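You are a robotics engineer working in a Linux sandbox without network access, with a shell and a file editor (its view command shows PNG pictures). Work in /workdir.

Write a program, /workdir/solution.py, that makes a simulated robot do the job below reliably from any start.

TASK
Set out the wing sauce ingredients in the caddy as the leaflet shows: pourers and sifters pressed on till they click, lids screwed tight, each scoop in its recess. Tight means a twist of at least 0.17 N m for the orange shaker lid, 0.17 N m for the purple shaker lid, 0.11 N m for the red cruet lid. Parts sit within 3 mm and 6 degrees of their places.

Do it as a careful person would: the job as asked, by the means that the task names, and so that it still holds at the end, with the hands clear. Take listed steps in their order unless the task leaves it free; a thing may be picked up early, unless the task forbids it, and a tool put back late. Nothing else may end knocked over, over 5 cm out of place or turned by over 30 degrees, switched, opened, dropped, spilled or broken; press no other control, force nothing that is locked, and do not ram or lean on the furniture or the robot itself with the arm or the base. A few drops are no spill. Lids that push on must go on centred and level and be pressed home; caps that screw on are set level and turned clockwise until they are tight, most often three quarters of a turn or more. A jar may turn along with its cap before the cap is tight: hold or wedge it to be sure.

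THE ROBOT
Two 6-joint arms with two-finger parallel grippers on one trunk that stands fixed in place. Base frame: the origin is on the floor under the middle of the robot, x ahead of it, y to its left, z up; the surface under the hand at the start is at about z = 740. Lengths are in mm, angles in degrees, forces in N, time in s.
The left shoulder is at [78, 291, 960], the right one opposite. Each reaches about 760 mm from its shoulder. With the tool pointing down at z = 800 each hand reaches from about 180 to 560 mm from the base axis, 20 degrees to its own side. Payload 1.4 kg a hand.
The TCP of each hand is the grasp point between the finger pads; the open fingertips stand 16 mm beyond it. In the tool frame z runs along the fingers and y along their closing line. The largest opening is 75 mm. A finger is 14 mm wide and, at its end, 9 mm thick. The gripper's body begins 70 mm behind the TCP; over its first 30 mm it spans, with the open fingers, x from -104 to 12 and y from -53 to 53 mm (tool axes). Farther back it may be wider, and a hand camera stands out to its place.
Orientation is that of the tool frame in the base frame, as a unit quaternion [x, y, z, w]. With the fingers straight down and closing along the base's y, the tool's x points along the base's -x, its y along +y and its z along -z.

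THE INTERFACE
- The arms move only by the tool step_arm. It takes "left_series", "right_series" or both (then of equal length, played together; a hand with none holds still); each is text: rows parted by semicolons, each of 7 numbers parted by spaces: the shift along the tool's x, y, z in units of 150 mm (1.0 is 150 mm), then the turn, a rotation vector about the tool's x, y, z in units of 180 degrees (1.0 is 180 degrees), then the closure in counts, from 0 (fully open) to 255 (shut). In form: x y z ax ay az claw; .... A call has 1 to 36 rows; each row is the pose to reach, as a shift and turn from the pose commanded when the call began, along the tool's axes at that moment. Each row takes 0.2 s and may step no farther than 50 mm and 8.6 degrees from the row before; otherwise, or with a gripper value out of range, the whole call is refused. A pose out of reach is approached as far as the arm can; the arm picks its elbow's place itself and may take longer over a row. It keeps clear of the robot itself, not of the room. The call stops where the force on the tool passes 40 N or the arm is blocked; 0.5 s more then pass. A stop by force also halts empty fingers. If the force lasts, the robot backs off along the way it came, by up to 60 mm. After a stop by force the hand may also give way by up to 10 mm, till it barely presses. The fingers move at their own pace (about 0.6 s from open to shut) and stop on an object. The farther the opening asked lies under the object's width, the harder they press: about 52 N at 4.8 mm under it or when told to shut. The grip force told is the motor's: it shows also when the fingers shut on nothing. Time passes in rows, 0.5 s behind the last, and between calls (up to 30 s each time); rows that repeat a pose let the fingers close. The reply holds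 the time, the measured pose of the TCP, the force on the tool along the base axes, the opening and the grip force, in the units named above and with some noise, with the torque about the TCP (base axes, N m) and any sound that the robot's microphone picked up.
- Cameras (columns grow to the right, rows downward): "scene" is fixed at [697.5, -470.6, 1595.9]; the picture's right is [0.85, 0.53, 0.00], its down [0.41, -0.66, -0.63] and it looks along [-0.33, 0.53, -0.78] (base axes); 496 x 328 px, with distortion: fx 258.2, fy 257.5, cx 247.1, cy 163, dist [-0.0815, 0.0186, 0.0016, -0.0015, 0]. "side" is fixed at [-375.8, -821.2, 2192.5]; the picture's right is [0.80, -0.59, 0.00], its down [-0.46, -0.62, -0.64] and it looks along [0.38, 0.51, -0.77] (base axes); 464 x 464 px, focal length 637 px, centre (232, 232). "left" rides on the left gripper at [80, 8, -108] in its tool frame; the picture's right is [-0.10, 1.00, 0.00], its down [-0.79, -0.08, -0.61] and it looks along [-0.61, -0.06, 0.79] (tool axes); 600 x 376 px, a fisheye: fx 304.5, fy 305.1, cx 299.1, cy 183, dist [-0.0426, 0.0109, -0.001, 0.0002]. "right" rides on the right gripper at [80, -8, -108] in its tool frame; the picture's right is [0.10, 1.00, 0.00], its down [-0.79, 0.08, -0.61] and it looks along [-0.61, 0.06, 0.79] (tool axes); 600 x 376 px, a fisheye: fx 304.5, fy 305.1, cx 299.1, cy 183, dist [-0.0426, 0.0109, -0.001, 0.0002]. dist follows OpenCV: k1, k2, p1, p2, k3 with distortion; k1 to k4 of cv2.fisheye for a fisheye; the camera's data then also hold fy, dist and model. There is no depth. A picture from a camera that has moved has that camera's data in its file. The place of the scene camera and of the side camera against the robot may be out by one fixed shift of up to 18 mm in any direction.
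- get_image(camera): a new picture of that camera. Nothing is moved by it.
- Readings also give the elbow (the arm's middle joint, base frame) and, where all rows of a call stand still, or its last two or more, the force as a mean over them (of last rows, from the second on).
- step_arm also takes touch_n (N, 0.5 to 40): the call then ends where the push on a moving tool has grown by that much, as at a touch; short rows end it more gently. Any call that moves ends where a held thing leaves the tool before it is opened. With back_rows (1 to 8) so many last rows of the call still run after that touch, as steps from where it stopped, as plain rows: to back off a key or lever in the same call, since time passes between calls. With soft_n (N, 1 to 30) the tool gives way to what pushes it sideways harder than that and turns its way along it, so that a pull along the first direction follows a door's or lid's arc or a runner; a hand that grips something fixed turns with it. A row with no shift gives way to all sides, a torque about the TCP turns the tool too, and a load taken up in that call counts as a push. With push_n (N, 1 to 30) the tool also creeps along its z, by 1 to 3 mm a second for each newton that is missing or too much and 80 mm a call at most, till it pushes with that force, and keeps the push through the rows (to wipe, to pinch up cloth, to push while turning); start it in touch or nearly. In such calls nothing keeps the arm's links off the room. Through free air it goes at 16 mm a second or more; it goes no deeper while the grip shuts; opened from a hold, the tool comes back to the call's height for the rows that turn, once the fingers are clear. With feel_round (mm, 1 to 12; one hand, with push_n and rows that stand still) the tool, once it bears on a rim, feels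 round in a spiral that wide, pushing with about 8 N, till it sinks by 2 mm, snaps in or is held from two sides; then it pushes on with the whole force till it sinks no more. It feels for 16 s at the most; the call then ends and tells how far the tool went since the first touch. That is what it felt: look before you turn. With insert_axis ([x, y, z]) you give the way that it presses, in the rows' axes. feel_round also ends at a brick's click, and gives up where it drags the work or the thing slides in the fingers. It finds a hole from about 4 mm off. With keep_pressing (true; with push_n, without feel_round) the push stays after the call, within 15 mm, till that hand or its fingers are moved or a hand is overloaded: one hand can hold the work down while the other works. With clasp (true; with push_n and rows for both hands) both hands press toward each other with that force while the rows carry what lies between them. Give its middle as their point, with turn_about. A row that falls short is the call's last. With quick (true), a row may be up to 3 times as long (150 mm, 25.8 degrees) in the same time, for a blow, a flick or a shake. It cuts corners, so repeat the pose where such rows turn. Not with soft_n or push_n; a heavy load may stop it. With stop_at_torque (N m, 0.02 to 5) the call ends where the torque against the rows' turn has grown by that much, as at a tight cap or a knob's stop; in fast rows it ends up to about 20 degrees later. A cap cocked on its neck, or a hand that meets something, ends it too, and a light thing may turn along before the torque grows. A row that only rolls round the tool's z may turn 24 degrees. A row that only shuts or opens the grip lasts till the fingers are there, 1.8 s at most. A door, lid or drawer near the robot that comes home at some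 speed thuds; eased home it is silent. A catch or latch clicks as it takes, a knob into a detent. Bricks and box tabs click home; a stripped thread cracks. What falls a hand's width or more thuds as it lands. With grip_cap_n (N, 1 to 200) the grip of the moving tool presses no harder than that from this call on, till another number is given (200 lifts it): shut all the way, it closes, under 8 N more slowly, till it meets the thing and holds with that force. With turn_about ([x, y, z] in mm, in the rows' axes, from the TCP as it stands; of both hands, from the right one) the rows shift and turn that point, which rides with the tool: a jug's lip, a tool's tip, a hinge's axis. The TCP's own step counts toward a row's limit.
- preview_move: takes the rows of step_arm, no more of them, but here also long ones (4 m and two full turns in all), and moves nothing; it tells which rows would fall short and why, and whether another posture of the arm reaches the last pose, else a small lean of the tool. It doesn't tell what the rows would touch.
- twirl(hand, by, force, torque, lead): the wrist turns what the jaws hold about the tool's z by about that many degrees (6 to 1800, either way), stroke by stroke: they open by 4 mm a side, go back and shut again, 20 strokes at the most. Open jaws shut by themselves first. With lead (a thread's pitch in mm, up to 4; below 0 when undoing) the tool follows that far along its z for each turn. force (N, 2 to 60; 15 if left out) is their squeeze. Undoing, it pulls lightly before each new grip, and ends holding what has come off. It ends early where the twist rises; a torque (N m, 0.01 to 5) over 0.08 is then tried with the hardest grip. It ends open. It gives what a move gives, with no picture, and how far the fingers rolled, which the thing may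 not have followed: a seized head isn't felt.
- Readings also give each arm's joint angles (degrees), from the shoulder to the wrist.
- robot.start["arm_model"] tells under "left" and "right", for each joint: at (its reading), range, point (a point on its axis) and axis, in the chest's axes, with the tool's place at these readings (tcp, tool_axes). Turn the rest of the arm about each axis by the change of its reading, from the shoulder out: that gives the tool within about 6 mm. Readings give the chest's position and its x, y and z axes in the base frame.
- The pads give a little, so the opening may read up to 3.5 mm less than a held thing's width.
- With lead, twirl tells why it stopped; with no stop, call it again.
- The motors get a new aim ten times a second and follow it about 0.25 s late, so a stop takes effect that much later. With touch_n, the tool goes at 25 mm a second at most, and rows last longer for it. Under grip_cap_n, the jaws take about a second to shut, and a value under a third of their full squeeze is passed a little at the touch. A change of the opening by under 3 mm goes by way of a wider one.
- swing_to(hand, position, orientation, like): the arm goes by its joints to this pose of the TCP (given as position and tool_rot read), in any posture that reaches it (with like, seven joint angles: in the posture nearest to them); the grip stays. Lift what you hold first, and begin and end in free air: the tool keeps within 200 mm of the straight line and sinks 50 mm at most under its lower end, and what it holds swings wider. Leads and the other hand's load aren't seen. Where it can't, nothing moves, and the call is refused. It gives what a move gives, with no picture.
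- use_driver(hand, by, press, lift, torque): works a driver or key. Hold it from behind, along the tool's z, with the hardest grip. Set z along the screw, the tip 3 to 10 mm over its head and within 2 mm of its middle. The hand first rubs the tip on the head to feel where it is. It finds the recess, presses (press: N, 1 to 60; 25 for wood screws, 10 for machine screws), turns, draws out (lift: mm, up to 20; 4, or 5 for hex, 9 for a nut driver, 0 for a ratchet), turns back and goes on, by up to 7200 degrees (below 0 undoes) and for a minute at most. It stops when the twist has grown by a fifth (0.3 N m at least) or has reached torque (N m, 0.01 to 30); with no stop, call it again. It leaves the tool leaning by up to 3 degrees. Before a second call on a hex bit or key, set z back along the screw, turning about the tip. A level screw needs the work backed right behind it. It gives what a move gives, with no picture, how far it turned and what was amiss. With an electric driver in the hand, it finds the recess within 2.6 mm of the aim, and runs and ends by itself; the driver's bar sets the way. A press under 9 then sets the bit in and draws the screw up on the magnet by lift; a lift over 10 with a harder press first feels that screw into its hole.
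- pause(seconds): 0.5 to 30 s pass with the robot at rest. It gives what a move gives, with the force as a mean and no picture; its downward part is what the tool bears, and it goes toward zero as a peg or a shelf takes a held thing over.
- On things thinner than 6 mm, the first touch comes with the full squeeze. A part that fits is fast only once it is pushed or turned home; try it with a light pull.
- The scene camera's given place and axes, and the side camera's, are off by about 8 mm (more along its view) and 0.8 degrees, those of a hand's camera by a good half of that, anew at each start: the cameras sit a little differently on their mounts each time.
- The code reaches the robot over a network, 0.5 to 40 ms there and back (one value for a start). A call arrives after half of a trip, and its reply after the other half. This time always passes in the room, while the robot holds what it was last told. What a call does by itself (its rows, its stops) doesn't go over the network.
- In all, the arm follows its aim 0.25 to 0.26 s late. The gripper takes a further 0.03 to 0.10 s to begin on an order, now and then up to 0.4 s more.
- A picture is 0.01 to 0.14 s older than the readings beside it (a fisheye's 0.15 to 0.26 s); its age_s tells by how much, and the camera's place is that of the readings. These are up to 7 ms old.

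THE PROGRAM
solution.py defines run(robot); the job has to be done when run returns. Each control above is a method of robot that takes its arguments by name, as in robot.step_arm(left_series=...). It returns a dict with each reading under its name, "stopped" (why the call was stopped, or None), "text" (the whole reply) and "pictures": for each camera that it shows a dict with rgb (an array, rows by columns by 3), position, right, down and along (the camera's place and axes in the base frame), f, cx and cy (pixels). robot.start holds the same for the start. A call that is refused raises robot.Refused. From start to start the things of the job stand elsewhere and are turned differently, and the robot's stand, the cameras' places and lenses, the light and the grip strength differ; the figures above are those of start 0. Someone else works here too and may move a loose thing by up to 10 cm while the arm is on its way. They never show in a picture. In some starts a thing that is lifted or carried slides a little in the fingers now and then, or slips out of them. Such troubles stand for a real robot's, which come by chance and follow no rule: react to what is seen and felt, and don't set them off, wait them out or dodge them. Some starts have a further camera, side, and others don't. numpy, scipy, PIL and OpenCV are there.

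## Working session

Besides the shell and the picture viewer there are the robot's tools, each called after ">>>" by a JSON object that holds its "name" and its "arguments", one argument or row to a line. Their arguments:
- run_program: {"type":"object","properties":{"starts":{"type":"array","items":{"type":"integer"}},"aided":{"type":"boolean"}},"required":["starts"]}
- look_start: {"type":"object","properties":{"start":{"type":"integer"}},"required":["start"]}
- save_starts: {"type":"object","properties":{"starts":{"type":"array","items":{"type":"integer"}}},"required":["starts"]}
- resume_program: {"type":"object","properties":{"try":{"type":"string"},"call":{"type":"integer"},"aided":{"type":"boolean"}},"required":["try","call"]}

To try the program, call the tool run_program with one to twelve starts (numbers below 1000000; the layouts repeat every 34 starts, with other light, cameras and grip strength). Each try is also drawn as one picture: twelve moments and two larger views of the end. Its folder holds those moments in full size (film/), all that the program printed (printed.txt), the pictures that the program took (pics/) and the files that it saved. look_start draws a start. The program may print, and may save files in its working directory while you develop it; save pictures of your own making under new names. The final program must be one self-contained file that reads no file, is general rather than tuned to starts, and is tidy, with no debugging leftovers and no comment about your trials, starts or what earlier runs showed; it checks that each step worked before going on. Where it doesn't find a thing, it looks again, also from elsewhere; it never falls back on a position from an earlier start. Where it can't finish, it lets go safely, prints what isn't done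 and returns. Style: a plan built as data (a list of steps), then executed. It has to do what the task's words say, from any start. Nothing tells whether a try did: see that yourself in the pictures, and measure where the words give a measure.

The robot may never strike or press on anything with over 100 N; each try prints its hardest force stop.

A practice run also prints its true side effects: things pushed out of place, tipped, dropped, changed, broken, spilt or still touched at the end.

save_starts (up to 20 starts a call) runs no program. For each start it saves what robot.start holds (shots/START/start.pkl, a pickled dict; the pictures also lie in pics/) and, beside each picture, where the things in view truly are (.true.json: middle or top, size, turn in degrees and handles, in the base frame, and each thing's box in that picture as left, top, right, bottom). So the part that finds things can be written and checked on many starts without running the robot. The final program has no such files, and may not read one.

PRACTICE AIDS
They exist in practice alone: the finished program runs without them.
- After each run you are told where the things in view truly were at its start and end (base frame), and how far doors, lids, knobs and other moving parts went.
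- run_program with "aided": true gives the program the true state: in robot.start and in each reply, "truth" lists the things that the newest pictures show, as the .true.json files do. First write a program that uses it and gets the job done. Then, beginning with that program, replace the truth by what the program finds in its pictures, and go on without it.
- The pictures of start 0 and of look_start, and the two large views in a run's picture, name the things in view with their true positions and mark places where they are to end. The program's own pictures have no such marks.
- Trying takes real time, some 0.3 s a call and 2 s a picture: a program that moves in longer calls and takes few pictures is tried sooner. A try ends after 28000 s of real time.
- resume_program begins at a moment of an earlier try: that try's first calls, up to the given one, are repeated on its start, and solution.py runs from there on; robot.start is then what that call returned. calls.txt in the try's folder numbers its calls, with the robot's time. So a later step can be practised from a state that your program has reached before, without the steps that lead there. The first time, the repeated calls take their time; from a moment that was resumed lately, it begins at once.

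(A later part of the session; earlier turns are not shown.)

```bash
cd /workdir; cat src/07_crew.py
```

```text
# ---------------------------------------------------------------------------- moving and looking

CADDY_CORNERS = np.array([[x, y, DECK_Z] for x in (-150, 0, 150) for y in (-100, 100)], float)
GLIMPSE = 0.12
VIEW_NOISE = np.diag(np.square([0.5, 0.5, 0.5, 0.1, 0.1, 0.1]))


class Crew:
    """The two arms, of which one works while the other waits aside, and what they know of the room."""

    def __init__(self, robot):
        self.calibration = Calibration()
        self.room = Room(self.calibration)
        self.arms = {hand: Arm(robot, hand, self.calibration) for hand in SIDE}
        self.rng = np.random.default_rng(0)
        self.parked, self.surveyed, self.bamboo = set(), False, {}
        self.arm, self.held, self.goal, self.caddy_lost = self.arms["right"], None, None, False

    def gaps(self, obstacles, tools):
        """For each pose, how far the hand and its load are from the obstacles, the robot's body and its limits."""
        arm = self.arm
        opening = max(arm.opening, 75 * (1 - arm.closure / 255))
        load = block_balls(self.held.kind.solids, self.held.frame) if self.held else NO_LOAD
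        return np.array([clearance(arm.hand, tools, np.vstack([hand_balls(opening), load]), obstacles),
                         body_clearance(self.calibration, arm.hand, tools, opening, load),
                         15 + 2 * reach_margin(self.calibration, arm.hand, tools)])

    def go(self, tool, high=False):
        """Takes the hand, with what it carries, to a pose by a free way; if high, over all that may stand about."""
        arm, filled = self.arm, self.held is not None and self.held.kind.family == "bottle"
        gaps = partial(self.gaps, self.room.overhead() if high or not self.surveyed else self.room.obstacles())
        self.goal = arm.hand, tool
        for boldness in range(3) if reach_margin(self.calibration, arm.hand, tool) > -7 else ():
            way = Roadmap(arm.hand, np.array([arm.tool, tool]), gaps, filled, boldness).route()
            if way is not None:
                self.parked.discard(arm.hand)
                return arm.move(way, 140 if filled else 200)
        raise Setback("there is no free way")

    def back_off(self):
        """Takes the hand a short straight way clear of what it may have touched."""
        arm, obstacles = self.arm, self.room.obstacles()
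        home = unit((shoulder(arm.hand) - arm.tool[:3, 3]) * [1, 1, 0])
        for way in (40 * UP, 20 * UP, 30 * UP + 20 * home, (25, 0, 30), 25 * home, (30, 0, 0)):
            tools = np.concatenate([[arm.tool], between(arm.tool, shift(*way) @ arm.tool, 8)])
            margins = self.gaps(obstacles, tools)
            if (margins > np.minimum(margins[:, :1] - 2, 8)).all():
                with suppress(Setback):
                    arm.move(tools[1:], 60)
                    break
        arm.moved = False

    def check_hold(self):
        if self.held is not None and abs(self.arm.opening - self.held.width) > 4:
            raise Setback("it slipped out of the fingers")

    def park(self, hand):
        if hand not in self.parked:
            self.arm, heading = self.arms[hand], 63 * SIDE[hand]
            self.go(tool_pose(shoulder(hand) + rz(heading) @ [250, 0, 40], heading, 0))
            self.parked.add(hand)

    def use(self, hand):
        for other in SIDE:
            if other != hand:
                self.park(other)
        self.arm = self.arms[hand]
        return self.arm

    def viewpoints(self):
        """Poses high over the table, drawn by chance, and where each puts the camera."""
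        hand = self.arm.hand
        stances = self.rng.uniform([170, -130, 890, -85, -25], [620, 680, 1120, 85, 45], (2500, 5))
        tools = tools_of(hand, stances * [1, SIDE[hand], 1, 1, 1])
        tools = tools[reach_margin(self.calibration, hand, tools) > 4]
        tools = tools[clearance(hand, tools, hand_balls(75), self.room.overhead()) > 30]
        tools = tools[body_clearance(self.calibration, hand, tools, 75) > 25]
        return tools, tools @ self.calibration.mount[hand]

    def look_from(self, tool):
        """A picture from this pose, or from as far as the hand gets."""
        self.arm.closure = 0
        try:
            self.go(tool, high=self.arm.tool[2, 3] > TABLE_Z + TALLEST + 30)
        except Setback:
            self.back_off()
        return self.arm.look()

    def see_caddy(self, shot, hidden=None):
        """Corrects the calibration by the caddy in a picture; gives the fit if it shows."""
        view, covariance = self.calibration.expect(shot)
        fit = locate(shot, caddy_edges, view, covariance + VIEW_NOISE, hidden)
        shot.caddy_absent = fit.seen > 0.3 and fit.support < 0.4
        if fit.support < 0.56 or fit.seen < 0.08 or fit.surprise > 5:
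            return None
        self.calibration.update(shot, fit)
        shot.camera = self.calibration.camera(shot.hand, shot.joints, shot.play)
        return fit

    def calibrate(self, sightings):
        """Looks at the caddy from postures that differ widely, and adds what it sees to the sightings."""
        arm, (tools, cameras) = self.arm, self.viewpoints()
        joints, shots, count = joints_for(arm.hand, tools), [], 0
        middle = table_points(60)[norm(table_points(60)[:, :2] - [420, 110]) < 260]
        while count < 6:
            if len(shots) == 14:
                raise Setback("the caddy is not in sight")
            shown = arm.lens.quality(apply(self.room.caddy, CADDY_CORNERS) if sightings else middle, cameras)
            shown = np.minimum(shown, 0.7).mean(1)
            novelty = np.min([norm((joints - shot.joints) * [2, 1, 1, 1, 1, 0.7]) for shot in shots] or [shown], 0)
            shot = self.look_from(tools[np.argmax(novelty * (shown > 0.85 * shown.max()))])
            shots.append(shot)
            fit = (count >= 2 and self.see_caddy(shot)) or find_caddy(shot)
            if fit is not None:
                count += 1
                sightings.append((shot, fit))
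                self.calibration.start_over(sightings)
        self.calibration.mount[arm.hand] = find_mount(shots)
        cover_gripper(arm.lens, self.calibration.mount[arm.hand])
        self.bring_up_to_date(shots)
        self.bamboo[arm.hand] = bamboo_colour(shots, self.room.caddy)
        return shots

    def bring_up_to_date(self, shots):
        for shot in shots:
            shot.camera = self.calibration.camera(shot.hand, shot.joints, shot.play)
            shot.bamboo = self.bamboo.get(shot.hand)
            cover_gripper(shot, self.calibration.mount[shot.hand])

    def scan(self, hand, points, shots, most):
        """Takes more pictures with a hand, till each of the points shows well in two."""
        arm, (tools, cameras) = self.use(hand), self.viewpoints()
        shown, chosen = np.minimum(arm.lens.quality(points, cameras), 0.7), []
        best = np.sort([np.zeros(len(points))] * 2 + [np.minimum(shot.quality(points), 0.7) for shot in shots], 0)[-2:]
        for _ in range(most):
            gains = (np.maximum(np.sqrt(shown) - np.sqrt(best[1]), 0) + 0.4 * np.maximum(shown - best[0], 0)).mean(1)
            if chosen and gains.max() < 0.015:
                break
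            chosen.append(gains.argmax())
            best = np.sort(np.vstack([best, shown[chosen[-1]]]), 0)[-2:]
        more = [self.look_from(tools[k]) for k in sorted(chosen, key=lambda k: SIDE[hand] * tools[k, 1, 3])]
        self.bring_up_to_date(more)
        return more

    def open_table(self, hand, beyond=0):
        """Points on a hand's half of the table round the caddy, but not on it."""
        points = table_points(30)
        ahead, aside = (points - self.room.caddy[:3, 3])[:, :2].T * [[1], [SIDE[hand]]]
        off_caddy = CADDY_BLOCKS[0].distance(apply(inverse(self.room.caddy), points)) > 0
        return points[off_caddy & (np.abs(ahead - 45) < 265 + beyond) & (aside > -30) & (aside < 530 + beyond)]

    def survey(self):
        """Calibrates both arms and finds all that stands on the table."""
        sightings, shots = [], []
        for hand in ("right", "left"):
            self.use(hand)
            shots += self.calibrate(sightings)
            self.bring_up_to_date(shots)
            shots += self.scan(hand, self.open_table(hand), shots, 6)
        find_furniture(self.room, shots)
        find_things(self.room, list(KINDS), shots)
        for hand in ("left", "right") * 2:
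            missing = [name for name in KINDS if name not in self.room.loose]
            if missing or len(self.room.trays) < 2 or self.room.leaflet is None:
                more = self.scan(hand, self.open_table(hand, 100), [], 5)
                shots = shots[-20:] + more
                if len(self.room.trays) < 2 or self.room.leaflet is None:
                    find_furniture(self.room, shots)
                find_things(self.room, missing, more)
        self.surveyed = True

    def search(self, name, seat):
        """Looks for a thing anew: round where it was last missed, on its seat if that is near, then all over."""
        room, points, hands, tours, leads = self.room, table_points(25), list(SIDE), [], []
        for last in room.missed_at(name)[-1:]:
            hands.sort(key=lambda hand: norm(shoulder(hand) - last))
            tours = [(hands[0], points[norm((points - last)[:, :2]) < far], 3) for far in (130, 250)]
        for hand, area, most in tours + [(hand, self.open_table(hand, 100), 6) for hand in hands]:
            shots = self.scan(hand, area, [], most)
            leads = sorted(leads + fresh_leads(room, name, shots), key=lambda lead: -lead[0])
            if leads and leads[0][0] > LIKELY:
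                break
            if find_on_seat(room, name, seat, shots):
                return
        if not leads:
            raise Impasse("it is nowhere in sight")
        room.put(name, leads[0][1])

    def cover(self, shot, name=""):
        """What hides the thing of this name in a picture; without a name, what hides the caddy."""
        more = [(raised(self.room.caddy, -1.5), block) for block in CADDY_BLOCKS] + self.room.rims() if name else []
        if self.held is not None and self.held.kind.name != name:
            more += [(self.arm.tool @ self.held.frame, block) for block in self.held.kind.solids]
        return self.room.cover(shot, [name], more)

    def look(self):
        """A picture by the hand at work, with the calibration corrected by the caddy in it."""
        shot = self.arm.look()
        hidden = self.cover(shot)
        if self.see_caddy(shot, hidden) is None and shot.quality(apply(self.room.caddy, CADDY_CORNERS)).max() > 0.3:
            before = self.calibration.covariance
            self.calibration.loosen(6, 2)
            if self.see_caddy(shot, hidden) is None:
                self.calibration.covariance = before
                if shot.caddy_absent and not self.caddy_lost:
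                    self.caddy_lost = True
                    raise Setback("the caddy does not show where it should be")
        return shot

    def refind_caddy(self):
        """Looks at the caddy from above, wherever it has gone."""
        tools, cameras = self.viewpoints()
        shown = np.minimum(self.arm.lens.quality(apply(self.room.caddy, 1.4 * CADDY_CORNERS), cameras), 0.7).mean(1)
        for tool in tools[np.argsort(-shown)[:20:5]]:
            shot = self.look_from(tool)
            fit = self.see_caddy(shot, self.cover(shot))
            if fit is None and (fit := find_caddy(shot)) is not None:
                found = shot.camera @ fit.frame
                self.calibration.state[-3:] = *found[:2, 3], yaw_of(found)
                self.calibration.loosen(20, 5)
                fit = self.see_caddy(shot, self.cover(shot))
            if fit is not None:
                self.caddy_lost = False
                return
        raise Setback("the caddy is not in sight")

    def see(self, shot, track, base, doubt=None, turns=(0,)):
        return track.see(shot, base, self.cover(shot, track.kind.name), doubt, turns)


class Track:
    """A thing's pose in some frame of reference, refined picture by picture.

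    A doubt holds four deviations: sideways, upward, in lean and in yaw.
    """
    depth_noise, proof = 0.008, 0.08

    def __init__(self, name, frame, doubt):
        self.kind, self.frame, self.fallen = KINDS[name], frame, is_fallen(frame)
        self.covariance, self.shown, self.support = self.spread(doubt), 0.0, 0.0

    def spread(self, doubt):
        sideways, upward, lean, yaw = doubt
        if self.fallen:
            return np.diag(np.square([sideways, upward, sideways, lean, yaw, 0.01]))
        return np.diag(np.square([sideways, sideways, upward, lean, lean, yaw if self.kind.period else 0.01]))

    def see(self, shot, base, hidden, doubt=None, turns=(0,)):
        """Tells whether the picture shows the thing.

        With a doubt or a covariance, it may have moved by that much, after one of the turns. That
        is believed only where the picture clearly speaks for it.
        """
        view = inverse(shot.camera) @ base @ self.frame
        prior, slack = self.covariance + self.spread((0.3, 0.3, 0.1, 0.2)), self.spread((0.6, 0.6, 0.1, 0.5))
        fit = unmoved = locate(shot, self.kind.edges, view, prior + slack, hidden)
        if doubt is not None:
            wide, points = doubt if np.ndim(doubt) == 2 else self.spread(doubt), self.kind.rims(False).places
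            for turned in turns:
                other = locate(shot, self.kind.edges, view @ pose(rz(turned)), prior + wide, hidden)
                other = locate(shot, self.kind.edges, other.frame, 0.1 * wide + slack, hidden)
                apart = norm(shot.project(apply(other.frame, points)) - shot.project(apply(unmoved.frame, points)))
                if other.support > max(fit.support, unmoved.support + self.proof) and apart.mean() > 1.5:
                    fit = other
            prior = prior if fit is unmoved else prior + wide
        self.shown, self.support = fit.seen, fit.support
        if fit.support < max(0.48, 0.62 - 0.6 * fit.seen) or fit.seen < GLIMPSE:
            return False
        ray = np.r_[inverse(fit.frame)[:3, 3], 0, 0, 0]
        noise = np.linalg.inv(fit.information / 2 + np.eye(6) / 400) + self.depth_noise ** 2 * np.outer(ray, ray)
        gain = prior @ np.linalg.inv(prior + noise)
        self.frame = self.frame @ from_twist(gain @ twist(inverse(view) @ fit.frame))
        self.covariance = prior - gain @ prior
        self.covariance = (self.covariance + self.covariance.T) / 2
        return True


class Held(Track):
    """A thing between the fingers, kept in the tool's frame. Its size says little about its distance."""
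    depth_noise, proof = 0.03, 0.12

    def __init__(self, track, arm, hold, was_loose):
        super().__init__(track.kind.name, track.frame, (0.5, 0.3, 0.3, 2))
        self.origin, self.was_loose = track.frame, was_loose
        self.width, self.opening, self.rise = arm.opening, hold.opening, hold.rise
        self.frame, self.covariance = inverse(arm.tool) @ track.frame, self.covariance + track.covariance
        self.frame[1, 3] -= apply(self.frame, hold.point)[1]

    def sliding(self):
        """How the thing may slide between the pads, as a covariance."""
        tool = inverse(self.frame)
        (x, y, z), pivot = tool[:3, :3].T, apply(tool, GRIP_POINT)
        ways = np.array([np.r_[x, 0, 0, 0], np.r_[z, 0, 0, 0], np.r_[np.radians(1) * np.cross(pivot, y), y]])
        return 25 * ways.T @ ways
```

```bash
cd /workdir && cat src/09_handling.py
```

```text
# ---------------------------------------------------------------------------- handling

TAPS, GOLDEN_ANGLE = 42, 137.5


def review(crew, name):
    """Finds a thing again from close by, and what stands round it; gives its track."""
    room, shot, before = crew.room, crew.look(), crew.room.frames()[name]
    lean = 2.5 if KINDS[name].family == "scoop" or is_fallen(before) else 0.3
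    track = Track(name, before, (3.5, 2.5, lean, 3))
    doubt, hidden = (8, 4, 4 if name in room.seated else lean, 8), crew.cover(shot, name)
    if not track.see(shot, pose(), hidden, doubt) and track.shown > GLIMPSE:
        room.lose(name, before[:3, 3])
        raise Setback("it is not where it was")
    if track.fallen:
        body = track.kind.drawn[0][0]
        turned = Track(name, track.frame @ pose(ry(180), (0, 0, body.low + body.high)), (3.5, 2.5, 2.5, 3))
        if turned.see(shot, pose(), hidden, doubt) and turned.support > track.support + 0.05:
            room.put(name, turned.frame)
            raise Setback("it lies the other way round")
    elif track.kind.family == "scoop" and (other := scoop_at(room, name, track.frame, shot, hidden)) != name:
        room.lose(name, before[:3, 3])
        room.put(other, track.frame)
        raise Setback("another scoop lies there")
    offset = shift(*(track.frame - before)[:3, 3] * [0.5, 0.5, 1])
    for other, frame in list(room.loose.items()):
        if other != name and norm((frame - before)[:3, 3]) < 170:
            neighbour = Track(other, frame, (3.5, 1, 0.3, 2))
            if crew.see(shot, neighbour, offset) and neighbour.shown > 0.5:
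                room.put(other, offset @ neighbour.frame)
    for index, tray in enumerate(room.trays):
        if TRAY_RIM.distance(apply(inverse(tray), before[:3, 3])) < 120:
            sigma = np.array([3.5, 3.5, 1, 0.2, 0.2, 0.7])
            fit = locate(shot, tray_edges, inverse(shot.camera) @ offset @ tray, sigma, room.cover(shot))
            if fit.support > 0.7 and fit.seen > 0.1:
                room.trays[index] = on_table(shot.camera @ fit.frame)
    if name in room.loose:
        room.put(name, track.frame)
    return track


def scoop_at(room, name, frame, shot, hidden):
    """The scoop at this frame: the one named, unless the bowl of another loose one fits clearly better."""
    fits = {other: locate(shot, KINDS[other].bowl_outline, inverse(shot.camera) @ frame,
                          np.array([2.5, 2.5, 1.5, 0.01, 0.01, 0.01]), hidden)
            for other in [name, *room.loose] if KINDS[other].family == "scoop"}
    if min(fit.seen for fit in fits.values()) < 0.5:
        return name
    return max(fits, key=lambda other: fits[other].support + 0.2 * (other == name))


def close_on(crew, track, tool_at, rise, width):
    """Lowers the open hand from over a thing, looks once more and grips it; tool_at gives the pose for its frame."""
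    arm = crew.arm
    arm.settle(raised(tool_at(track.frame), min(rise, 60) - 14), 1.6, tries=3)
    arm.slide(raised(tool_at(track.frame), 5), 60)
    if not crew.see(arm.look(), track, pose(), (3, 2, 1, 3)) and track.shown > 0.3:
        crew.room.lose(track.kind.name, track.frame[:3, 3])
        raise Setback("it is no longer under the hand")
    tool = tool_at(track.frame)
    arm.settle(raised(tool, 4), 1.2, tries=3)
    for deeper in (0, 0.5, 2, 3.5):
        if arm.tool[2, 3] > tool[2, 3] + max(deeper, 1.2):
            arm.bear(raised(tool, -deeper), 0)
    if arm.tool[2, 3] > tool[2, 3] + 3.5:
        raise Setback("a finger stands on something")
    if not arm.grasp(width):
        crew.room.lose(track.kind.name, track.frame[:3, 3])
        raise Setback("the grip missed")


def take(crew, name, hand, leaving):
    """Lifts a thing by a hold that suits the place it goes to, where its holds cost this much."""
    room, holds, arm, chosen = crew.room, holds_on(crew.room, name), crew.use(hand), None
    for _ in range(3):
        frame = room.frames()[name]
        costs = holds.leg(hold_costs(room, name, frame, hands=[hand])[0], leaving)
        if not np.isfinite(costs.min()):
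            raise Setback("no hold is free")
        if chosen is not None and costs[chosen] < costs.min() + 0.5:
            break
        chosen = costs.argmin()
        hold = holds[chosen]
        arm.aim_fingers(hold.opening)
        crew.go(raised(frame @ hold.tool, min(hold.rise, 60)))
        track = review(crew, name)

    def tool_at(seen):
        level = room.stand(track.kind, seen)
        return shift(*apply(seen, hold.point) - apply(level, hold.point)) @ level @ hold.tool
    close_on(crew, track, tool_at, hold.rise, hold.width)
    held = Held(track, arm, hold, name in room.loose)
    may_turn = track.kind.period == 90 and not track.fallen
    crew.see(arm.look(), held, arm.tool, (2, 2, 2, 8 if may_turn else 4), (0, -14, 14, -28, 28) if may_turn else (0,))
    crew.held, arm.weight = held, held.kind.weight
    if held.was_loose:
        room.vacated.append(held.origin[:3, 3])
    room.forget(name)
    arm.slide(raised(arm.tool, 35), 70)
    crew.check_hold()


class Placing:
    """Sets the held thing on a seat (caddy's frame), into which it sinks by entry from the rim."""

    def __init__(self, crew, seat, entry=0.0, host="", yaws=None):
        self.crew, self.arm, self.held, self.room = crew, crew.arm, crew.held, crew.room
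        self.entry, self.host = entry, host
        seats = seat @ pose(rz(yaws or np.arange(0, 360, self.held.kind.period or 5)))
        tools, stack = self.room.caddy @ seats @ inverse(self.held.frame), self.room.stack(self.room.caddy @ seat)
        costs = strain(self.room, self.arm.hand, tools, self.held.opening, stack, slack=3.0)
        self.seat, self.possible = seats[costs.argmin()], np.isfinite(costs.min())

    def tool(self, height):
        return raised(self.room.caddy @ self.seat, height) @ inverse(self.held.frame)

    @property
    def height(self):
        """How high the held thing is over its seat."""
        return (self.arm.tool @ self.held.frame - self.room.caddy @ self.seat)[2, 3]

    def look(self, host):
        self.crew.check_hold()
        shot = self.crew.look()
        self.crew.see(shot, self.held, self.arm.tool, self.held.sliding())
        if host and self.crew.see(shot, host, self.room.caddy):
            self.seat = shift(*(host.frame[:2, 3] - self.seat[:2, 3]), 0) @ self.seat

    def approach(self):
        if not self.possible:
            raise Setback("the hold does not suit the place")
        host = self.host and Track(self.host, self.room.seated[self.host], (0.8, 0.1, 0.1, 1))
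        self.crew.go(self.tool(self.entry + 35))
        self.look(host)
        self.arm.slide(self.tool(self.entry + 10), 60)
        self.look(host)

    def descend(self):
        """Goes down till the thing bears on something; gives its height over the seat."""
        aim = self.height
        for count in range(80):
            if count > 1 and (self.height - aim > 3.6 or aim < -14):
                break
            aim = max(aim - 5, self.height - 6)
            self.arm.bear(self.tool(aim), 0)
            self.crew.check_hold()
        return self.height

    def tap(self, rim):
        """Lifts the thing off the rim and lowers it again where it is now meant to go."""
        tools = [raised(self.arm.tool, rim + 4 - self.height), self.tool(rim + 4), self.tool(rim - 5)]
        self.arm.drive(self.arm.joints_at(np.array(tools)), 14, rest=2)

    def sink(self):
        """Down to the seat. Where the thing stops on the rim, it is rubbed round, and tapped down along a spiral."""
        arm, held, seen = self.arm, self.held, self.held.frame
        swing, arm.heard = 7 * (held.kind.period == 90), ""
        arm.settle(self.tool(self.entry + 4), 0.7, held.frame[:3, 3], 4)
        rim = np.clip(self.descend(), self.entry - 2, self.entry + 2)
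        for count in range(TAPS):
            if self.height < min(0.6 * self.entry, 6) or "snap" in arm.heard:
                return
            foot = apply(arm.tool, held.frame[:3, 3])
            if self.height < rim - 3 and count % 10 < 4:
                arm.stir(self.tool(self.height - 4), foot, 2.5, swing / 2, 2.5)
            elif count % 10 == 0:
                arm.stir(self.tool(self.height - 2), foot, 4.5, swing, 1.0)
            else:
                aside = rz(GOLDEN_ANGLE * count) @ [0.9 * np.sqrt(count), 0, 0]
                held.frame = seen @ inverse(pose(rz(swing * np.sin(1.7 * count) ** 5), aside))
                self.tap(rim)
            self.crew.check_hold()
            if self.height < rim - 1.5:
                self.descend()
        held.frame = seen
        raise Setback("it does not go in")

    def press(self):
        """Pushes harder and harder till the thing clicks; tells whether it did."""
        height, strength = self.height, self.arm.strength()
        for push in np.minimum([4, 7, 9, 11, 13, 15, 17, 20], strength):
            if "snap" in self.arm.heard or not self.arm.bear(self.tool(min(height, 1) - 1), push):
                break
        self.arm.bear(self.tool(min(height, 0)), 0)
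        return "snap" in self.arm.heard

    def let_go(self):
        """Opens the hand; gives where the thing is in the caddy's frame."""
        arm, held = self.arm, self.held
        arm.weight = 0.0
        with suppress(Setback):
            arm.bear(self.tool(self.height - 0.5), 0)
        frame = inverse(self.room.caddy) @ arm.tool @ held.frame
        arm.grip(held.opening)
        self.crew.held = None
        return frame

    def withdraw(self):
        self.arm.slide(raised(self.arm.tool, self.held.rise), 70)


def set_down(crew, spot):
    """Sets the held thing down on a flat spot."""
    placing = Placing(crew, inverse(crew.room.caddy) @ spot)
    placing.approach()
    if placing.descend() > 9:
        raise Setback("something is in the way")
    crew.room.put(placing.held.kind.name, crew.room.caddy @ placing.let_go())
    placing.withdraw()


def put_away(crew):
    """Sets down whatever is held: where it came from or on any free spot; failing that, where it is."""
    held = crew.held
    if held is None:
        return
    spots = free_spots(crew.room, held.kind.name, crew.rng)
    spots.sort(key=lambda spot: norm((spot - crew.arm.tool)[:2, 3]))
    spots.insert(0 if held.was_loose and not held.fallen else len(spots), held.origin)
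    for spot in [spot for spot in spots if Placing(crew, inverse(crew.room.caddy) @ spot).possible][:6]:
        try:
            return set_down(crew, spot)
        except Setback:
            recover(crew)
        if crew.held is None:
            return
    here = crew.arm.tool @ held.frame
    placing = Placing(crew, inverse(crew.room.caddy) @ raised(here, TABLE_Z - here[2, 3]), yaws=[0])
    with suppress(Setback):
        placing.descend()
    crew.room.lose(held.kind.name, apply(crew.room.caddy, placing.let_go()[:3, 3]))
    crew.back_off()


def move_on(crew, name, leaving, later=None):
    """Takes a thing up, or one leg nearer to where its holds cost this much; tells whether it is still held."""
    cost, hand, spot = choose_way(crew.room, name, leaving, crew.rng, later)
    if not np.isfinite(cost):
        raise Impasse("no hand can bring it there")
    costs = leaving if spot is None else hold_costs(crew.room, name, spot)
    take(crew, name, hand, costs[list(SIDE).index(hand)])
    if spot is not None:
        set_down(crew, spot)
    return spot is None


def bring(crew, step):
    """Fetches the step's thing and lowers it to its seat; gives the placing, with the thing still held."""
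    room, seat = crew.room, step.seat(crew.room.seated)
    if step.name not in room.frames():
        crew.search(step.name, seat)
    for _ in range(5):
        if move_on(crew, step.name, hold_costs(room, step.name, room.caddy @ seat, step.exacting)):
            placing = Placing(crew, seat, step.entry, step.host)
            placing.approach()
            placing.sink()
            return placing
    raise Setback("it does not get to its seat")


def check_seat(crew, shot, name, seat):
    """How far a thing's feet are off its seat, and where it is; infinite if it is gone, NaN if it does not show."""
    track = Track(name, seat, (1, 0.5, 0.3, 2))
    if not crew.see(shot, track, crew.room.caddy, (3, 4, 3, 3)):
        return np.inf if track.shown > 0.6 and track.support < 0.4 else np.nan, seat
    feet = np.array([[block.x, block.y, 0] for block in track.kind.solids if block.low == 0])
    return norm(apply(track.frame, feet) - apply(seat, feet)).max(), track.frame


def leave(crew, step, placing):
    """Lets go of a thing on its seat and looks at it; tells how far it is off."""
    room, frame, seat = crew.room, placing.let_go(), placing.seat
    room.seated[step.name] = seat
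    placing.withdraw()
    expected = pose(rz(yaw_of(frame)), seat[:3, 3]) if KINDS[step.name].period == 90 else seat
    miss, frame = check_seat(crew, crew.look(), step.name, expected)
    if miss == np.inf:
        room.lose(step.name, apply(room.caddy, seat[:3, 3]))
        raise Setback("it is not on its seat")
    room.seated[step.name] = frame if miss > 3.5 else pose(rz(yaw_of(frame)), [*frame[:2, 3], seat[2, 3]])
    return miss


def set_in(crew, step):
    """A bottle into its well, or a scoop into its recess."""
    if leave(crew, step, bring(crew, step)) > (8 if KINDS[step.name].family == "bottle" else 3.5):
        raise Setback("it does not sit right")


def press_on(crew, step):
    """A pourer or a sifter onto its bottle, till it clicks."""
    if step.name not in crew.room.fast:
        placing = bring(crew, step)
        if placing.press():
            crew.room.fast.add(step.name)
        leave(crew, step, placing)
    if step.name not in crew.room.fast:
        raise Setback("it does not click")


def screw_on(crew, step):
    """A lid onto its bottle, and tight."""
    if step.name not in crew.room.seated:
        leave(crew, step, bring(crew, step))
    tighten(crew, step)


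def tighten(crew, step):
    """Turns a lid stroke by stroke about its upright till the twist is well over the one asked for."""
    room, grip = crew.room, KINDS[step.name].grips[0]
    _, hand, tilt, first, last = choose_strokes(room, step.name)
    arm, rise, opening = crew.use(hand), KINDS[step.name].top - grip.point[2] + 25, grip.width + 11
    arm.aim_fingers(opening)
    crew.go(raised(grip_pose(apply(room.frames()[step.name], grip.point), first, tilt), rise))
    track = review(crew, step.name)
    close_on(crew, track, lambda frame: grip_pose(apply(frame, grip.point), first, tilt), rise, grip.width)
    axis, turned = apply(track.frame, grip.point), 0.0
    room.fast.add(step.name)

    def tool(heading):
        return grip_pose(axis - UP * min(turned / 120, 4), heading, tilt)
    while True:
        heading, twists = first, [0.0]
        while heading > last and np.mean(twists[-2:]) < 2.2 * step.twist and twists[-1] < 3 * step.twist:
            stride = min(12 if max(twists[-2:]) < 0.085 else 3, heading - last)
            heading, turned = heading - stride, turned + stride
            if not arm.bear(tool(heading), 2, 60):
                raise Setback(arm.stop)
            twists.append(arm.moment[2])
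        heading = heading_of(arm.tool)
        arm.bear(tool(heading), 0)
        if twists[-1] > 2.2 * step.twist:
            break
        if turned > 1100:
            room.fast.discard(step.name)
            room.lose(step.name, axis)
            raise Setback("it does not get tight")
        arm.grip(opening)
        arm.move(tool(np.linspace(heading, heading + wrap(first - heading), 25)[1:]), 150)
        arm.settle(tool(first), 1.3, tries=3)
        if not arm.grasp(grip.width):
            raise Setback("the grip missed")
    arm.bear(tool(heading_of(arm.tool) + 4.5), 0)
    arm.grip(opening)
    arm.slide(raised(arm.tool, rise), 70)


def recover(crew):
    """After a setback: sees whether the hand still holds its thing, and takes it clear."""
    arm = crew.arm
    try:
        crew.check_hold()
    except Setback:
        crew.room.lose(crew.held.kind.name, apply(arm.tool, crew.held.frame[:3, 3]))
        crew.held, crew.goal, arm.weight = None, None, 0.0
    if crew.held is None and arm.closure == 255:
        arm.grip(arm.opening + 11)
    if arm.moved:
        crew.back_off()
```

```bash
cd /workdir && cat src/10_plan.py
```

```text
# ---------------------------------------------------------------------------- the plan


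@dataclass(frozen=True)
class Step:
    """Seats a thing at a place in its host's frame (the caddy's, without a host).

    Stages keep the leaflet's order; within one, the order is free. entry is the way from the rim
    down to the seat, twist the least that a lid has to be tightened with, in N m.
    """
    stage: int
    action: object
    name: str
    place: tuple
    entry: float
    host: str = ""
    twist: float = 0.0

    @property
    def exacting(self):
        """Whether the thing has to be held quite true to go onto its seat."""
        return KINDS[self.name].family != "bottle"

    def seat(self, seated):
        return (seated[self.host] if self.host else pose()) @ shift(*self.place)


PLAN = [
    Step(1, set_in, "soy cruet", (COLUMNS[0], WELL_Y, 10), 23.8),
    Step(1, set_in, "vinegar cruet", (COLUMNS[1], WELL_Y, 10), 23.8),
    Step(1, set_in, "ginger shaker", (COLUMNS[2], WELL_Y, 10), 23.8),
    Step(1, set_in, "garlic shaker", (COLUMNS[3], WELL_Y, 10), 23.8),
    Step(1, set_in, "maple cruet", (COLUMNS[4], WELL_Y, 10), 23.8),
    Step(2, press_on, "blue pourer", (0, 0, 111.5), 10.5, "soy cruet"),
    Step(2, press_on, "beige pourer", (0, 0, 115.5), 10.5, "vinegar cruet"),
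    Step(3, press_on, "yellow sifter", (0, 0, 81.3), 6.7, "ginger shaker"),
    Step(3, press_on, "white sifter", (0, 0, 87.3), 6.7, "garlic shaker"),
    Step(4, screw_on, "red cruet lid", (0, 0, 116.4), 11.6, "maple cruet", 0.11),
    Step(4, screw_on, "purple shaker lid", (0, 0, -3.3), 12.4, "white sifter", 0.17),
    Step(4, screw_on, "orange shaker lid", (0, 0, -3.3), 12.4, "yellow sifter", 0.17),
    Step(5, set_in, "half tablespoon scoop", (COLUMNS[1], BOWL_Y, 13), 5),
    Step(5, set_in, "half teaspoon scoop", (COLUMNS[2], BOWL_Y, 13), 5),
    Step(5, set_in, "teaspoon scoop", (COLUMNS[3], BOWL_Y, 13), 5),
    Step(5, set_in, "tablespoon scoop", (COLUMNS[4], BOWL_Y, 13), 5),
]


def seats_of(steps):
    """Where these steps' things end, in the caddy's frame."""
    seats = {}
    for step in PLAN:
        seats[step.name] = step.seat(seats)
    return {step.name: seats[step.name] for step in steps}


def effort(room, step):
    """What it takes to grip a step's thing where it is, and to hold it at its seat; HOPELESS at the most."""
    here, seat = room.frames().get(step.name), room.caddy @ seats_of(PLAN)[step.name]
    return np.minimum([HOPELESS if here is None else hold_costs(room, step.name, here).min(),
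                       hold_costs(room, step.name, seat, step.exacting).min()], HOPELESS)


def most_urgent(room, steps):
    """The step that would suffer most, or gain least, by waiting for the others."""
    def regret(step):
        later = room.imagine(seats_of([other for other in steps if other is not step]))
        return (effort(later, step) - effort(room, step)).sum()
    return max(steps, key=regret) if len(steps) > 1 else steps[0]


def at_its_turn(room, step):
    """The room as it will be when a step's stage begins."""
    return room.imagine(seats_of([other for other in PLAN if other.stage < step.stage]))


def arrange(room):
    """The plan for this room: only where the bottles would bar a recess do the scoops behind them go first."""
    efforts = {step: (effort(room, step)[1], effort(at_its_turn(room, step), step)[1])
               for step in PLAN if KINDS[step.name].family == "scoop"}
    if not any(now < later == HOPELESS for now, later in efforts.values()):
        return list(PLAN)
    early = [step for step, (now, later) in efforts.items() if later > now + DETOUR]
    return [replace(step, stage=0) for step in early] + [step for step in PLAN if step not in early]


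def bring_forward(crew, step):
    """Moves a thing to where it can wait, if the things of earlier stages would shut it in."""
    room, later = crew.room, at_its_turn(crew.room, step)
    if step.name in room.loose and effort(later, step)[0] > effort(room, step)[0] + DETOUR:
        move_on(crew, step.name, hold_costs(later, step.name, room.caddy @ seats_of(PLAN)[step.name], True), later)


def persist(crew, action, step, tries):
    """Tries an action till it works, keeping away from the poses that failed; tells whether it did."""
    crew.room.barred.clear()
    while tries > 0:
        try:
            crew.goal = None
            if crew.caddy_lost:
                crew.refind_caddy()
            action(crew, step)
            return True
        except (Setback, np.linalg.LinAlgError) as setback:
            print(f"{step.name}: {setback}")
            tries -= 4 if isinstance(setback, Impasse) else 1
            recover(crew)
            if crew.goal is not None:
                crew.room.barred.append(crew.goal)
            put_away(crew)
    return False


def work(crew, left):
    """Carries out the steps in left, and takes those that are done off that list."""
    for stage in sorted({step.stage for step in left}):
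        done = set(KINDS) - {step.name for step in left}
        steps = [step for step in left if step.stage == stage and (not step.host or step.host in done)]
        while steps:
            step = most_urgent(crew.room, steps)
            steps.remove(step)
            if persist(crew, step.action, step, 7):
                left.remove(step)


def look_over(crew, left):
    """Looks at the scoops, which nothing holds in place; those that are off their seats come back onto the list."""
    room = crew.room
    hand = min(SIDE, key=lambda hand: norm(shoulder(hand) - room.caddy[:3, 3]))
    shots = crew.scan(hand, apply(room.caddy, [[block.x, block.y, DECK_Z] for block in RECESSES]), [], 3)
    shots = [shot for shot in shots if crew.see_caddy(shot, crew.cover(shot))]
    for step in PLAN:
        if KINDS[step.name].family == "scoop" and step.name not in [other.name for other in left]:
            misses = np.array([check_seat(crew, shot, step.name, step.seat(room.seated))[0] for shot in shots])
            if (misses > 5).any() and not (misses <= 5).any():
                print(f"{step.name}: it has not stayed in its recess")
                left.append(step)


def carry_out(robot, crew, left):
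    try:
        if not crew.surveyed:
            crew.survey()
            left[:] = arrange(crew.room)
        for step in left:
            if step.stage > 1 and not crew.room.seated:
                persist(crew, bring_forward, step, 3)
        work(crew, left)
        look_over(crew, left)
        work(crew, left)
        for hand in SIDE:
            crew.park(hand)
    except (Setback, np.linalg.LinAlgError) as trouble:
        print(f"Stopping: {trouble}")
    print("Not done: " + ", ".join(step.name for step in left) if left else "The caddy is set out.")


def run(robot):
    carry_out(robot, Crew(robot), list(PLAN))
```

```bash
cd /workdir && grep -n "PLATE_\|ROBOT_BLOCKS" src/*.py dev/d.py | cut -c1-170; grep -n "raised(" src/*.py | cut -c1-60 | awk -F: '{print $1}' | uniq -c
```

```text
src/00_geometry.py:23:PLATE_X, PLATE_Z = 166.0, 865.0
src/01_vision.py:59:        past_plate = back * (PLATE_Z - points[:, 2]) < (points[:, 0] - PLATE_X) * above
src/05_planning.py:14:ROBOT_BLOCKS = (Block(400, 910, 0, 0, PLATE_Z, x=PLATE_X - 200), disc(90, 0, 1700), disc(134, 0, 1020, x=60, y=300),
src/05_planning.py:65:    return clearance(hand, read, np.vstack([hand_balls(opening), load]), [(pose(), block) for block in ROBOT_BLOCKS])
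src/06_room.py:110:        blocks = self.things(skip) + list(more) + [(pose(), ROBOT_BLOCKS[0])]
src/08_holds.py:61:    screens = room.things(skip) + [(room.caddy, CADDY_BLOCKS[1]), (pose(), ROBOT_BLOCKS[0])]
src/08_holds.py:94:    kind, walls = KINDS[name], room.walls([name]) + [(shift(20, 0, 0), ROBOT_BLOCKS[0])]
      1 src/00_geometry.py
      1 src/07_crew.py
      1 src/08_holds.py
     12 src/09_handling.py
```

```bash
cd /workdir && cat src/04_arm.py
```

```text
# ---------------------------------------------------------------------------- arms

CALL_ROWS = 36
STIFFNESS = np.radians([80.0, 80.0, 80.0, 10.0, 10.0, 10.0])
FRICTION = np.array([0.13, 0.28, 0.22, 0.16, 0.16, 0.16])
GRIP_POINT = np.array([0.0, 0.0, 9.0])


class Setback(Exception):
    """Something did not go as planned."""


class Impasse(Setback):
    """A setback that another try is unlikely to mend."""


class Arm:
    """Moves one arm. Poses are true ones: the calibration turns them into readings and back.

    The joints are soft springs, so the commands lead them by what friction, the load and any
    wanted push ask for.
    """

    def __init__(self, robot, hand, calibration):
        self.robot, self.hand, self.calibration = robot, hand, calibration
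        self.closure, self.weight, self.heard, self.stop, self.moved = 0, 0.0, "", None, False
        self.play, self.joints = np.zeros(6), None
        self.read(robot.start)
        self.command = self.joints
        self.lens = Shot(robot.start["pictures"][hand], hand)
        cover_gripper(self.lens, nominal_mount(hand))

    def read(self, reply):
        hand = self.hand
        reading = pose(Rotation.from_quat(reply[hand + "_tool_rot"]).as_matrix(), reply[hand + "_position"])
        self.opening = reply[hand + "_width"]
        self.force = np.array(reply.get(hand + "_mean force", reply[hand + "_contact_force"]), float)
        self.moment = np.array(reply[hand + "_moment"], float)
        self.heard += str(reply.get("heard", ""))
        self.pass_through(joints_for(hand, reading))

    def pass_through(self, joints):
        """Keeps track of the side of its play on which each gear lies."""
        if self.joints is not None:
            self.play = np.clip(self.play + (joints - self.joints) / 0.25, -1, 1)
        self.joints = joints

    @property
    def tool(self):
        return self.calibration.tool(self.hand, self.joints, self.play)

    @property
    def push(self):
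        """How hard the tool, or what it holds, bears down."""
        return self.force[2] + self.weight

    def joints_at(self, tools):
        joints = self.calibration.readings(self.hand, tools)
        for _ in range(2):
            play = np.clip(self.play + (joints - self.joints) / 0.25, -1, 1)
            joints = self.calibration.readings(self.hand, tools, joints, play)
        if not ((joints > JOINT_LOW + [0, 0, 17, 0, 0, 0]) & (joints < JOINT_HIGH)).all():
            raise Setback("a pose is out of reach")
        return joints

    def lead(self, joints, push=0.0):
        """The lead that carries the load and bears down by push."""
        tools = forward(self.hand, joints[..., None, :] + np.vstack([np.zeros(6), 1e-3 * np.eye(6)]))[0]
        heights = apply(tools, GRIP_POINT)[..., 2] / 1000
        return (heights[..., 1:] - heights[..., :1]) * (self.weight - push) / np.radians(1e-3) / STIFFNESS

    def send(self, rows):
        """Runs through rows of joint commands; tells whether all of them were run."""
        rows = np.clip(rows, JOINT_LOW, JOINT_HIGH)
        for first in range(0, len(rows), CALL_ROWS):
            part = rows[first:first + CALL_ROWS]
            steps = twist(inverse(forward(self.hand, self.command)[0]) @ forward(self.hand, part)[0])
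            series = "; ".join(" ".join(f"{v:.6f}" for v in step / np.repeat([150, 180], 3)) + f" {self.closure}"
                               for step in steps)
            try:
                reply = self.robot.step_arm(**{self.hand + "_series": series})
            except self.robot.Refused as refusal:
                raise Setback(str(refusal)) from refusal
            short = [key for key in reply if key.startswith(self.hand + " hand out")]
            self.stop = reply["stopped"] or (short[0] if short else None)
            self.read(reply)
            self.command, self.moved = part[-1], True
            if self.stop:
                self.command = self.joints + (0 if "measured" in self.stop else self.lead(self.joints))
                return False
        return True

    def pace(self, rows, speed, start):
        """Rows along a way through the joints: at most speed mm a second, eased at both ends."""
        rows = np.vstack([start, rows])
        tools = forward(self.hand, rows)[0]
        steps = twist(inverse(tools[:-1]) @ tools[1:])
        turning = min(7.0, 1.5 + speed / 25)
        lengths = np.max([norm(steps[:, :3]) / (0.2 * speed), norm(steps[:, 3:]) / turning,
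                          np.abs(np.diff(rows, axis=0)).max(1) / 10], 0)
        way = np.r_[0, np.cumsum(lengths + 1e-6)]
        count = int(np.ceil(way[-1] + min(2, way[-1])))
        shares = np.minimum(np.minimum(np.arange(1, count + 1), np.arange(count, 0, -1)), 3)
        marks = way[-1] * np.cumsum(shares) / shares.sum()
        return np.stack([np.interp(marks, way, column) for column in rows.T], -1)

    def drive(self, way, speed, push=0.0, rest=0):
        """Takes the joints along a way; push is reached during its first rows."""
        way = self.pace(way, speed, self.joints)
        rub, rubs = np.zeros(6), []
        for step in np.diff(np.vstack([self.joints, way]), axis=0):
            rub = np.clip(rub + step / 0.08, -1, 1)
            rubs.append(rub)
        leads, before = self.lead(way, push), self.command - self.joints
        blend = np.minimum(np.arange(1, len(way) + 1) / min(len(way), 3), 1)[:, None]
        rows = np.vstack([self.command, way + before + blend * (leads - before) + FRICTION * rubs])
        tools = forward(self.hand, rows)[0]
        strides = twist(inverse(tools[:-1]) @ tools[1:])
        counts = np.ceil(np.maximum(norm(strides[:, :3]) / 46, norm(strides[:, 3:]) / 8) + 1e-9).astype(int)
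        rows = np.vstack([np.linspace(a, b, n + 1)[1:] for a, b, n in zip(rows, rows[1:], counts)] + [rows[-1]] * rest)
        play = self.play
        whole = self.send(rows)
        if whole and len(way) > 8:
            for step in np.diff(way, axis=0):
                play = np.clip(play + step / 0.25, -1, 1)
            self.play = play
        return whole

    def move(self, tools, speed=200.0):
        """Through free air; learns from where the arm came to rest."""
        way = self.joints_at(tools)
        if not self.drive(way, speed, rest=2):
            raise Setback(self.stop)
        miss = self.joints - way[-1]
        off = forward(self.hand, self.joints)[0][:3, 3] - forward(self.hand, way[-1])[0][:3, 3]
        pressed = (self.force + self.weight * UP) @ unit(off)
        if abs(self.push) > 5 or (norm(off) > 6 and pressed > 4):
            raise Setback("the hand met something")
        self.command = self.command + np.clip(miss - 0.65 * np.clip(miss, -0.4, 0.4), -1.5, 1.5)

    def slide(self, tool, speed=80.0):
        self.move(between(self.tool, tool, 8), speed)

    def bear(self, tool, push, speed=30.0):
        """Toward a pose at which the tool is to bear on something."""
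        return self.drive(self.joints_at(between(self.tool, tool, 4)), speed, push, rest=3)

    def settle(self, tool, within=0.8, point=GRIP_POINT, tries=6):
        """Comes to a pose; what counts is how far a point of the tool's frame is off, sideways above all."""
        for _ in range(tries):
            if norm((apply(self.tool, point) - apply(tool, point)) * [1, 1, 0.6]) < within:
                break
            self.slide(tool, 50)

    def stir(self, tool, pivot, radius, swing, push):
        """Rubs round a pose in a widening spiral, swinging about an upright, so that a part finds its hole."""
        count = np.arange(1, 37)
        growth = (0.25 + 0.75 * count / 32) * (count <= 32)
        circles = rotate(rz(45 * count), [radius, 0, 0]) * growth[:, None]
        turns = rz(swing * growth * np.sin(count * np.pi / 6.4))
        way = self.joints_at(pose(turns, pivot + circles) @ shift(*-pivot) @ tool)
        self.send(way + self.lead(way, push))

    def strength(self):
        """The hardest push that the wrist can give here before the arm counts as blocked."""
        return 11.0 / np.abs(self.lead(self.joints, self.weight + 1.0)[3:5]).max()

    def aim_fingers(self, width):
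        """The fingers go to this opening with the next move."""
        self.closure = int(np.clip(round(255 * (1 - width / 75)), 0, 255))

    def grip(self, width):
        self.aim_fingers(width)
        self.send(np.tile(self.command, (4, 1)))

    def grasp(self, width):
        """Shuts the fingers; tells whether they stop on something of this width."""
        self.grip(0)
        return -5 < self.opening - width < 2.5

    def come_to_rest(self):
        for _ in range(4):
            before = self.tool
            self.read(self.robot.pause(seconds=0.5))
            if norm(twist(inverse(before) @ self.tool)) < 1.0:
                break

    def look(self):
        self.come_to_rest()
        shot = Shot(self.robot.get_image(camera=self.hand)["pictures"][self.hand], self.hand, self.opening)
        self.pass_through(shot.joints)
        shot.play = self.play
        shot.camera = self.calibration.camera(self.hand, shot.joints, shot.play)
        cover_gripper(shot, self.calibration.mount[self.hand])
        return shot
```

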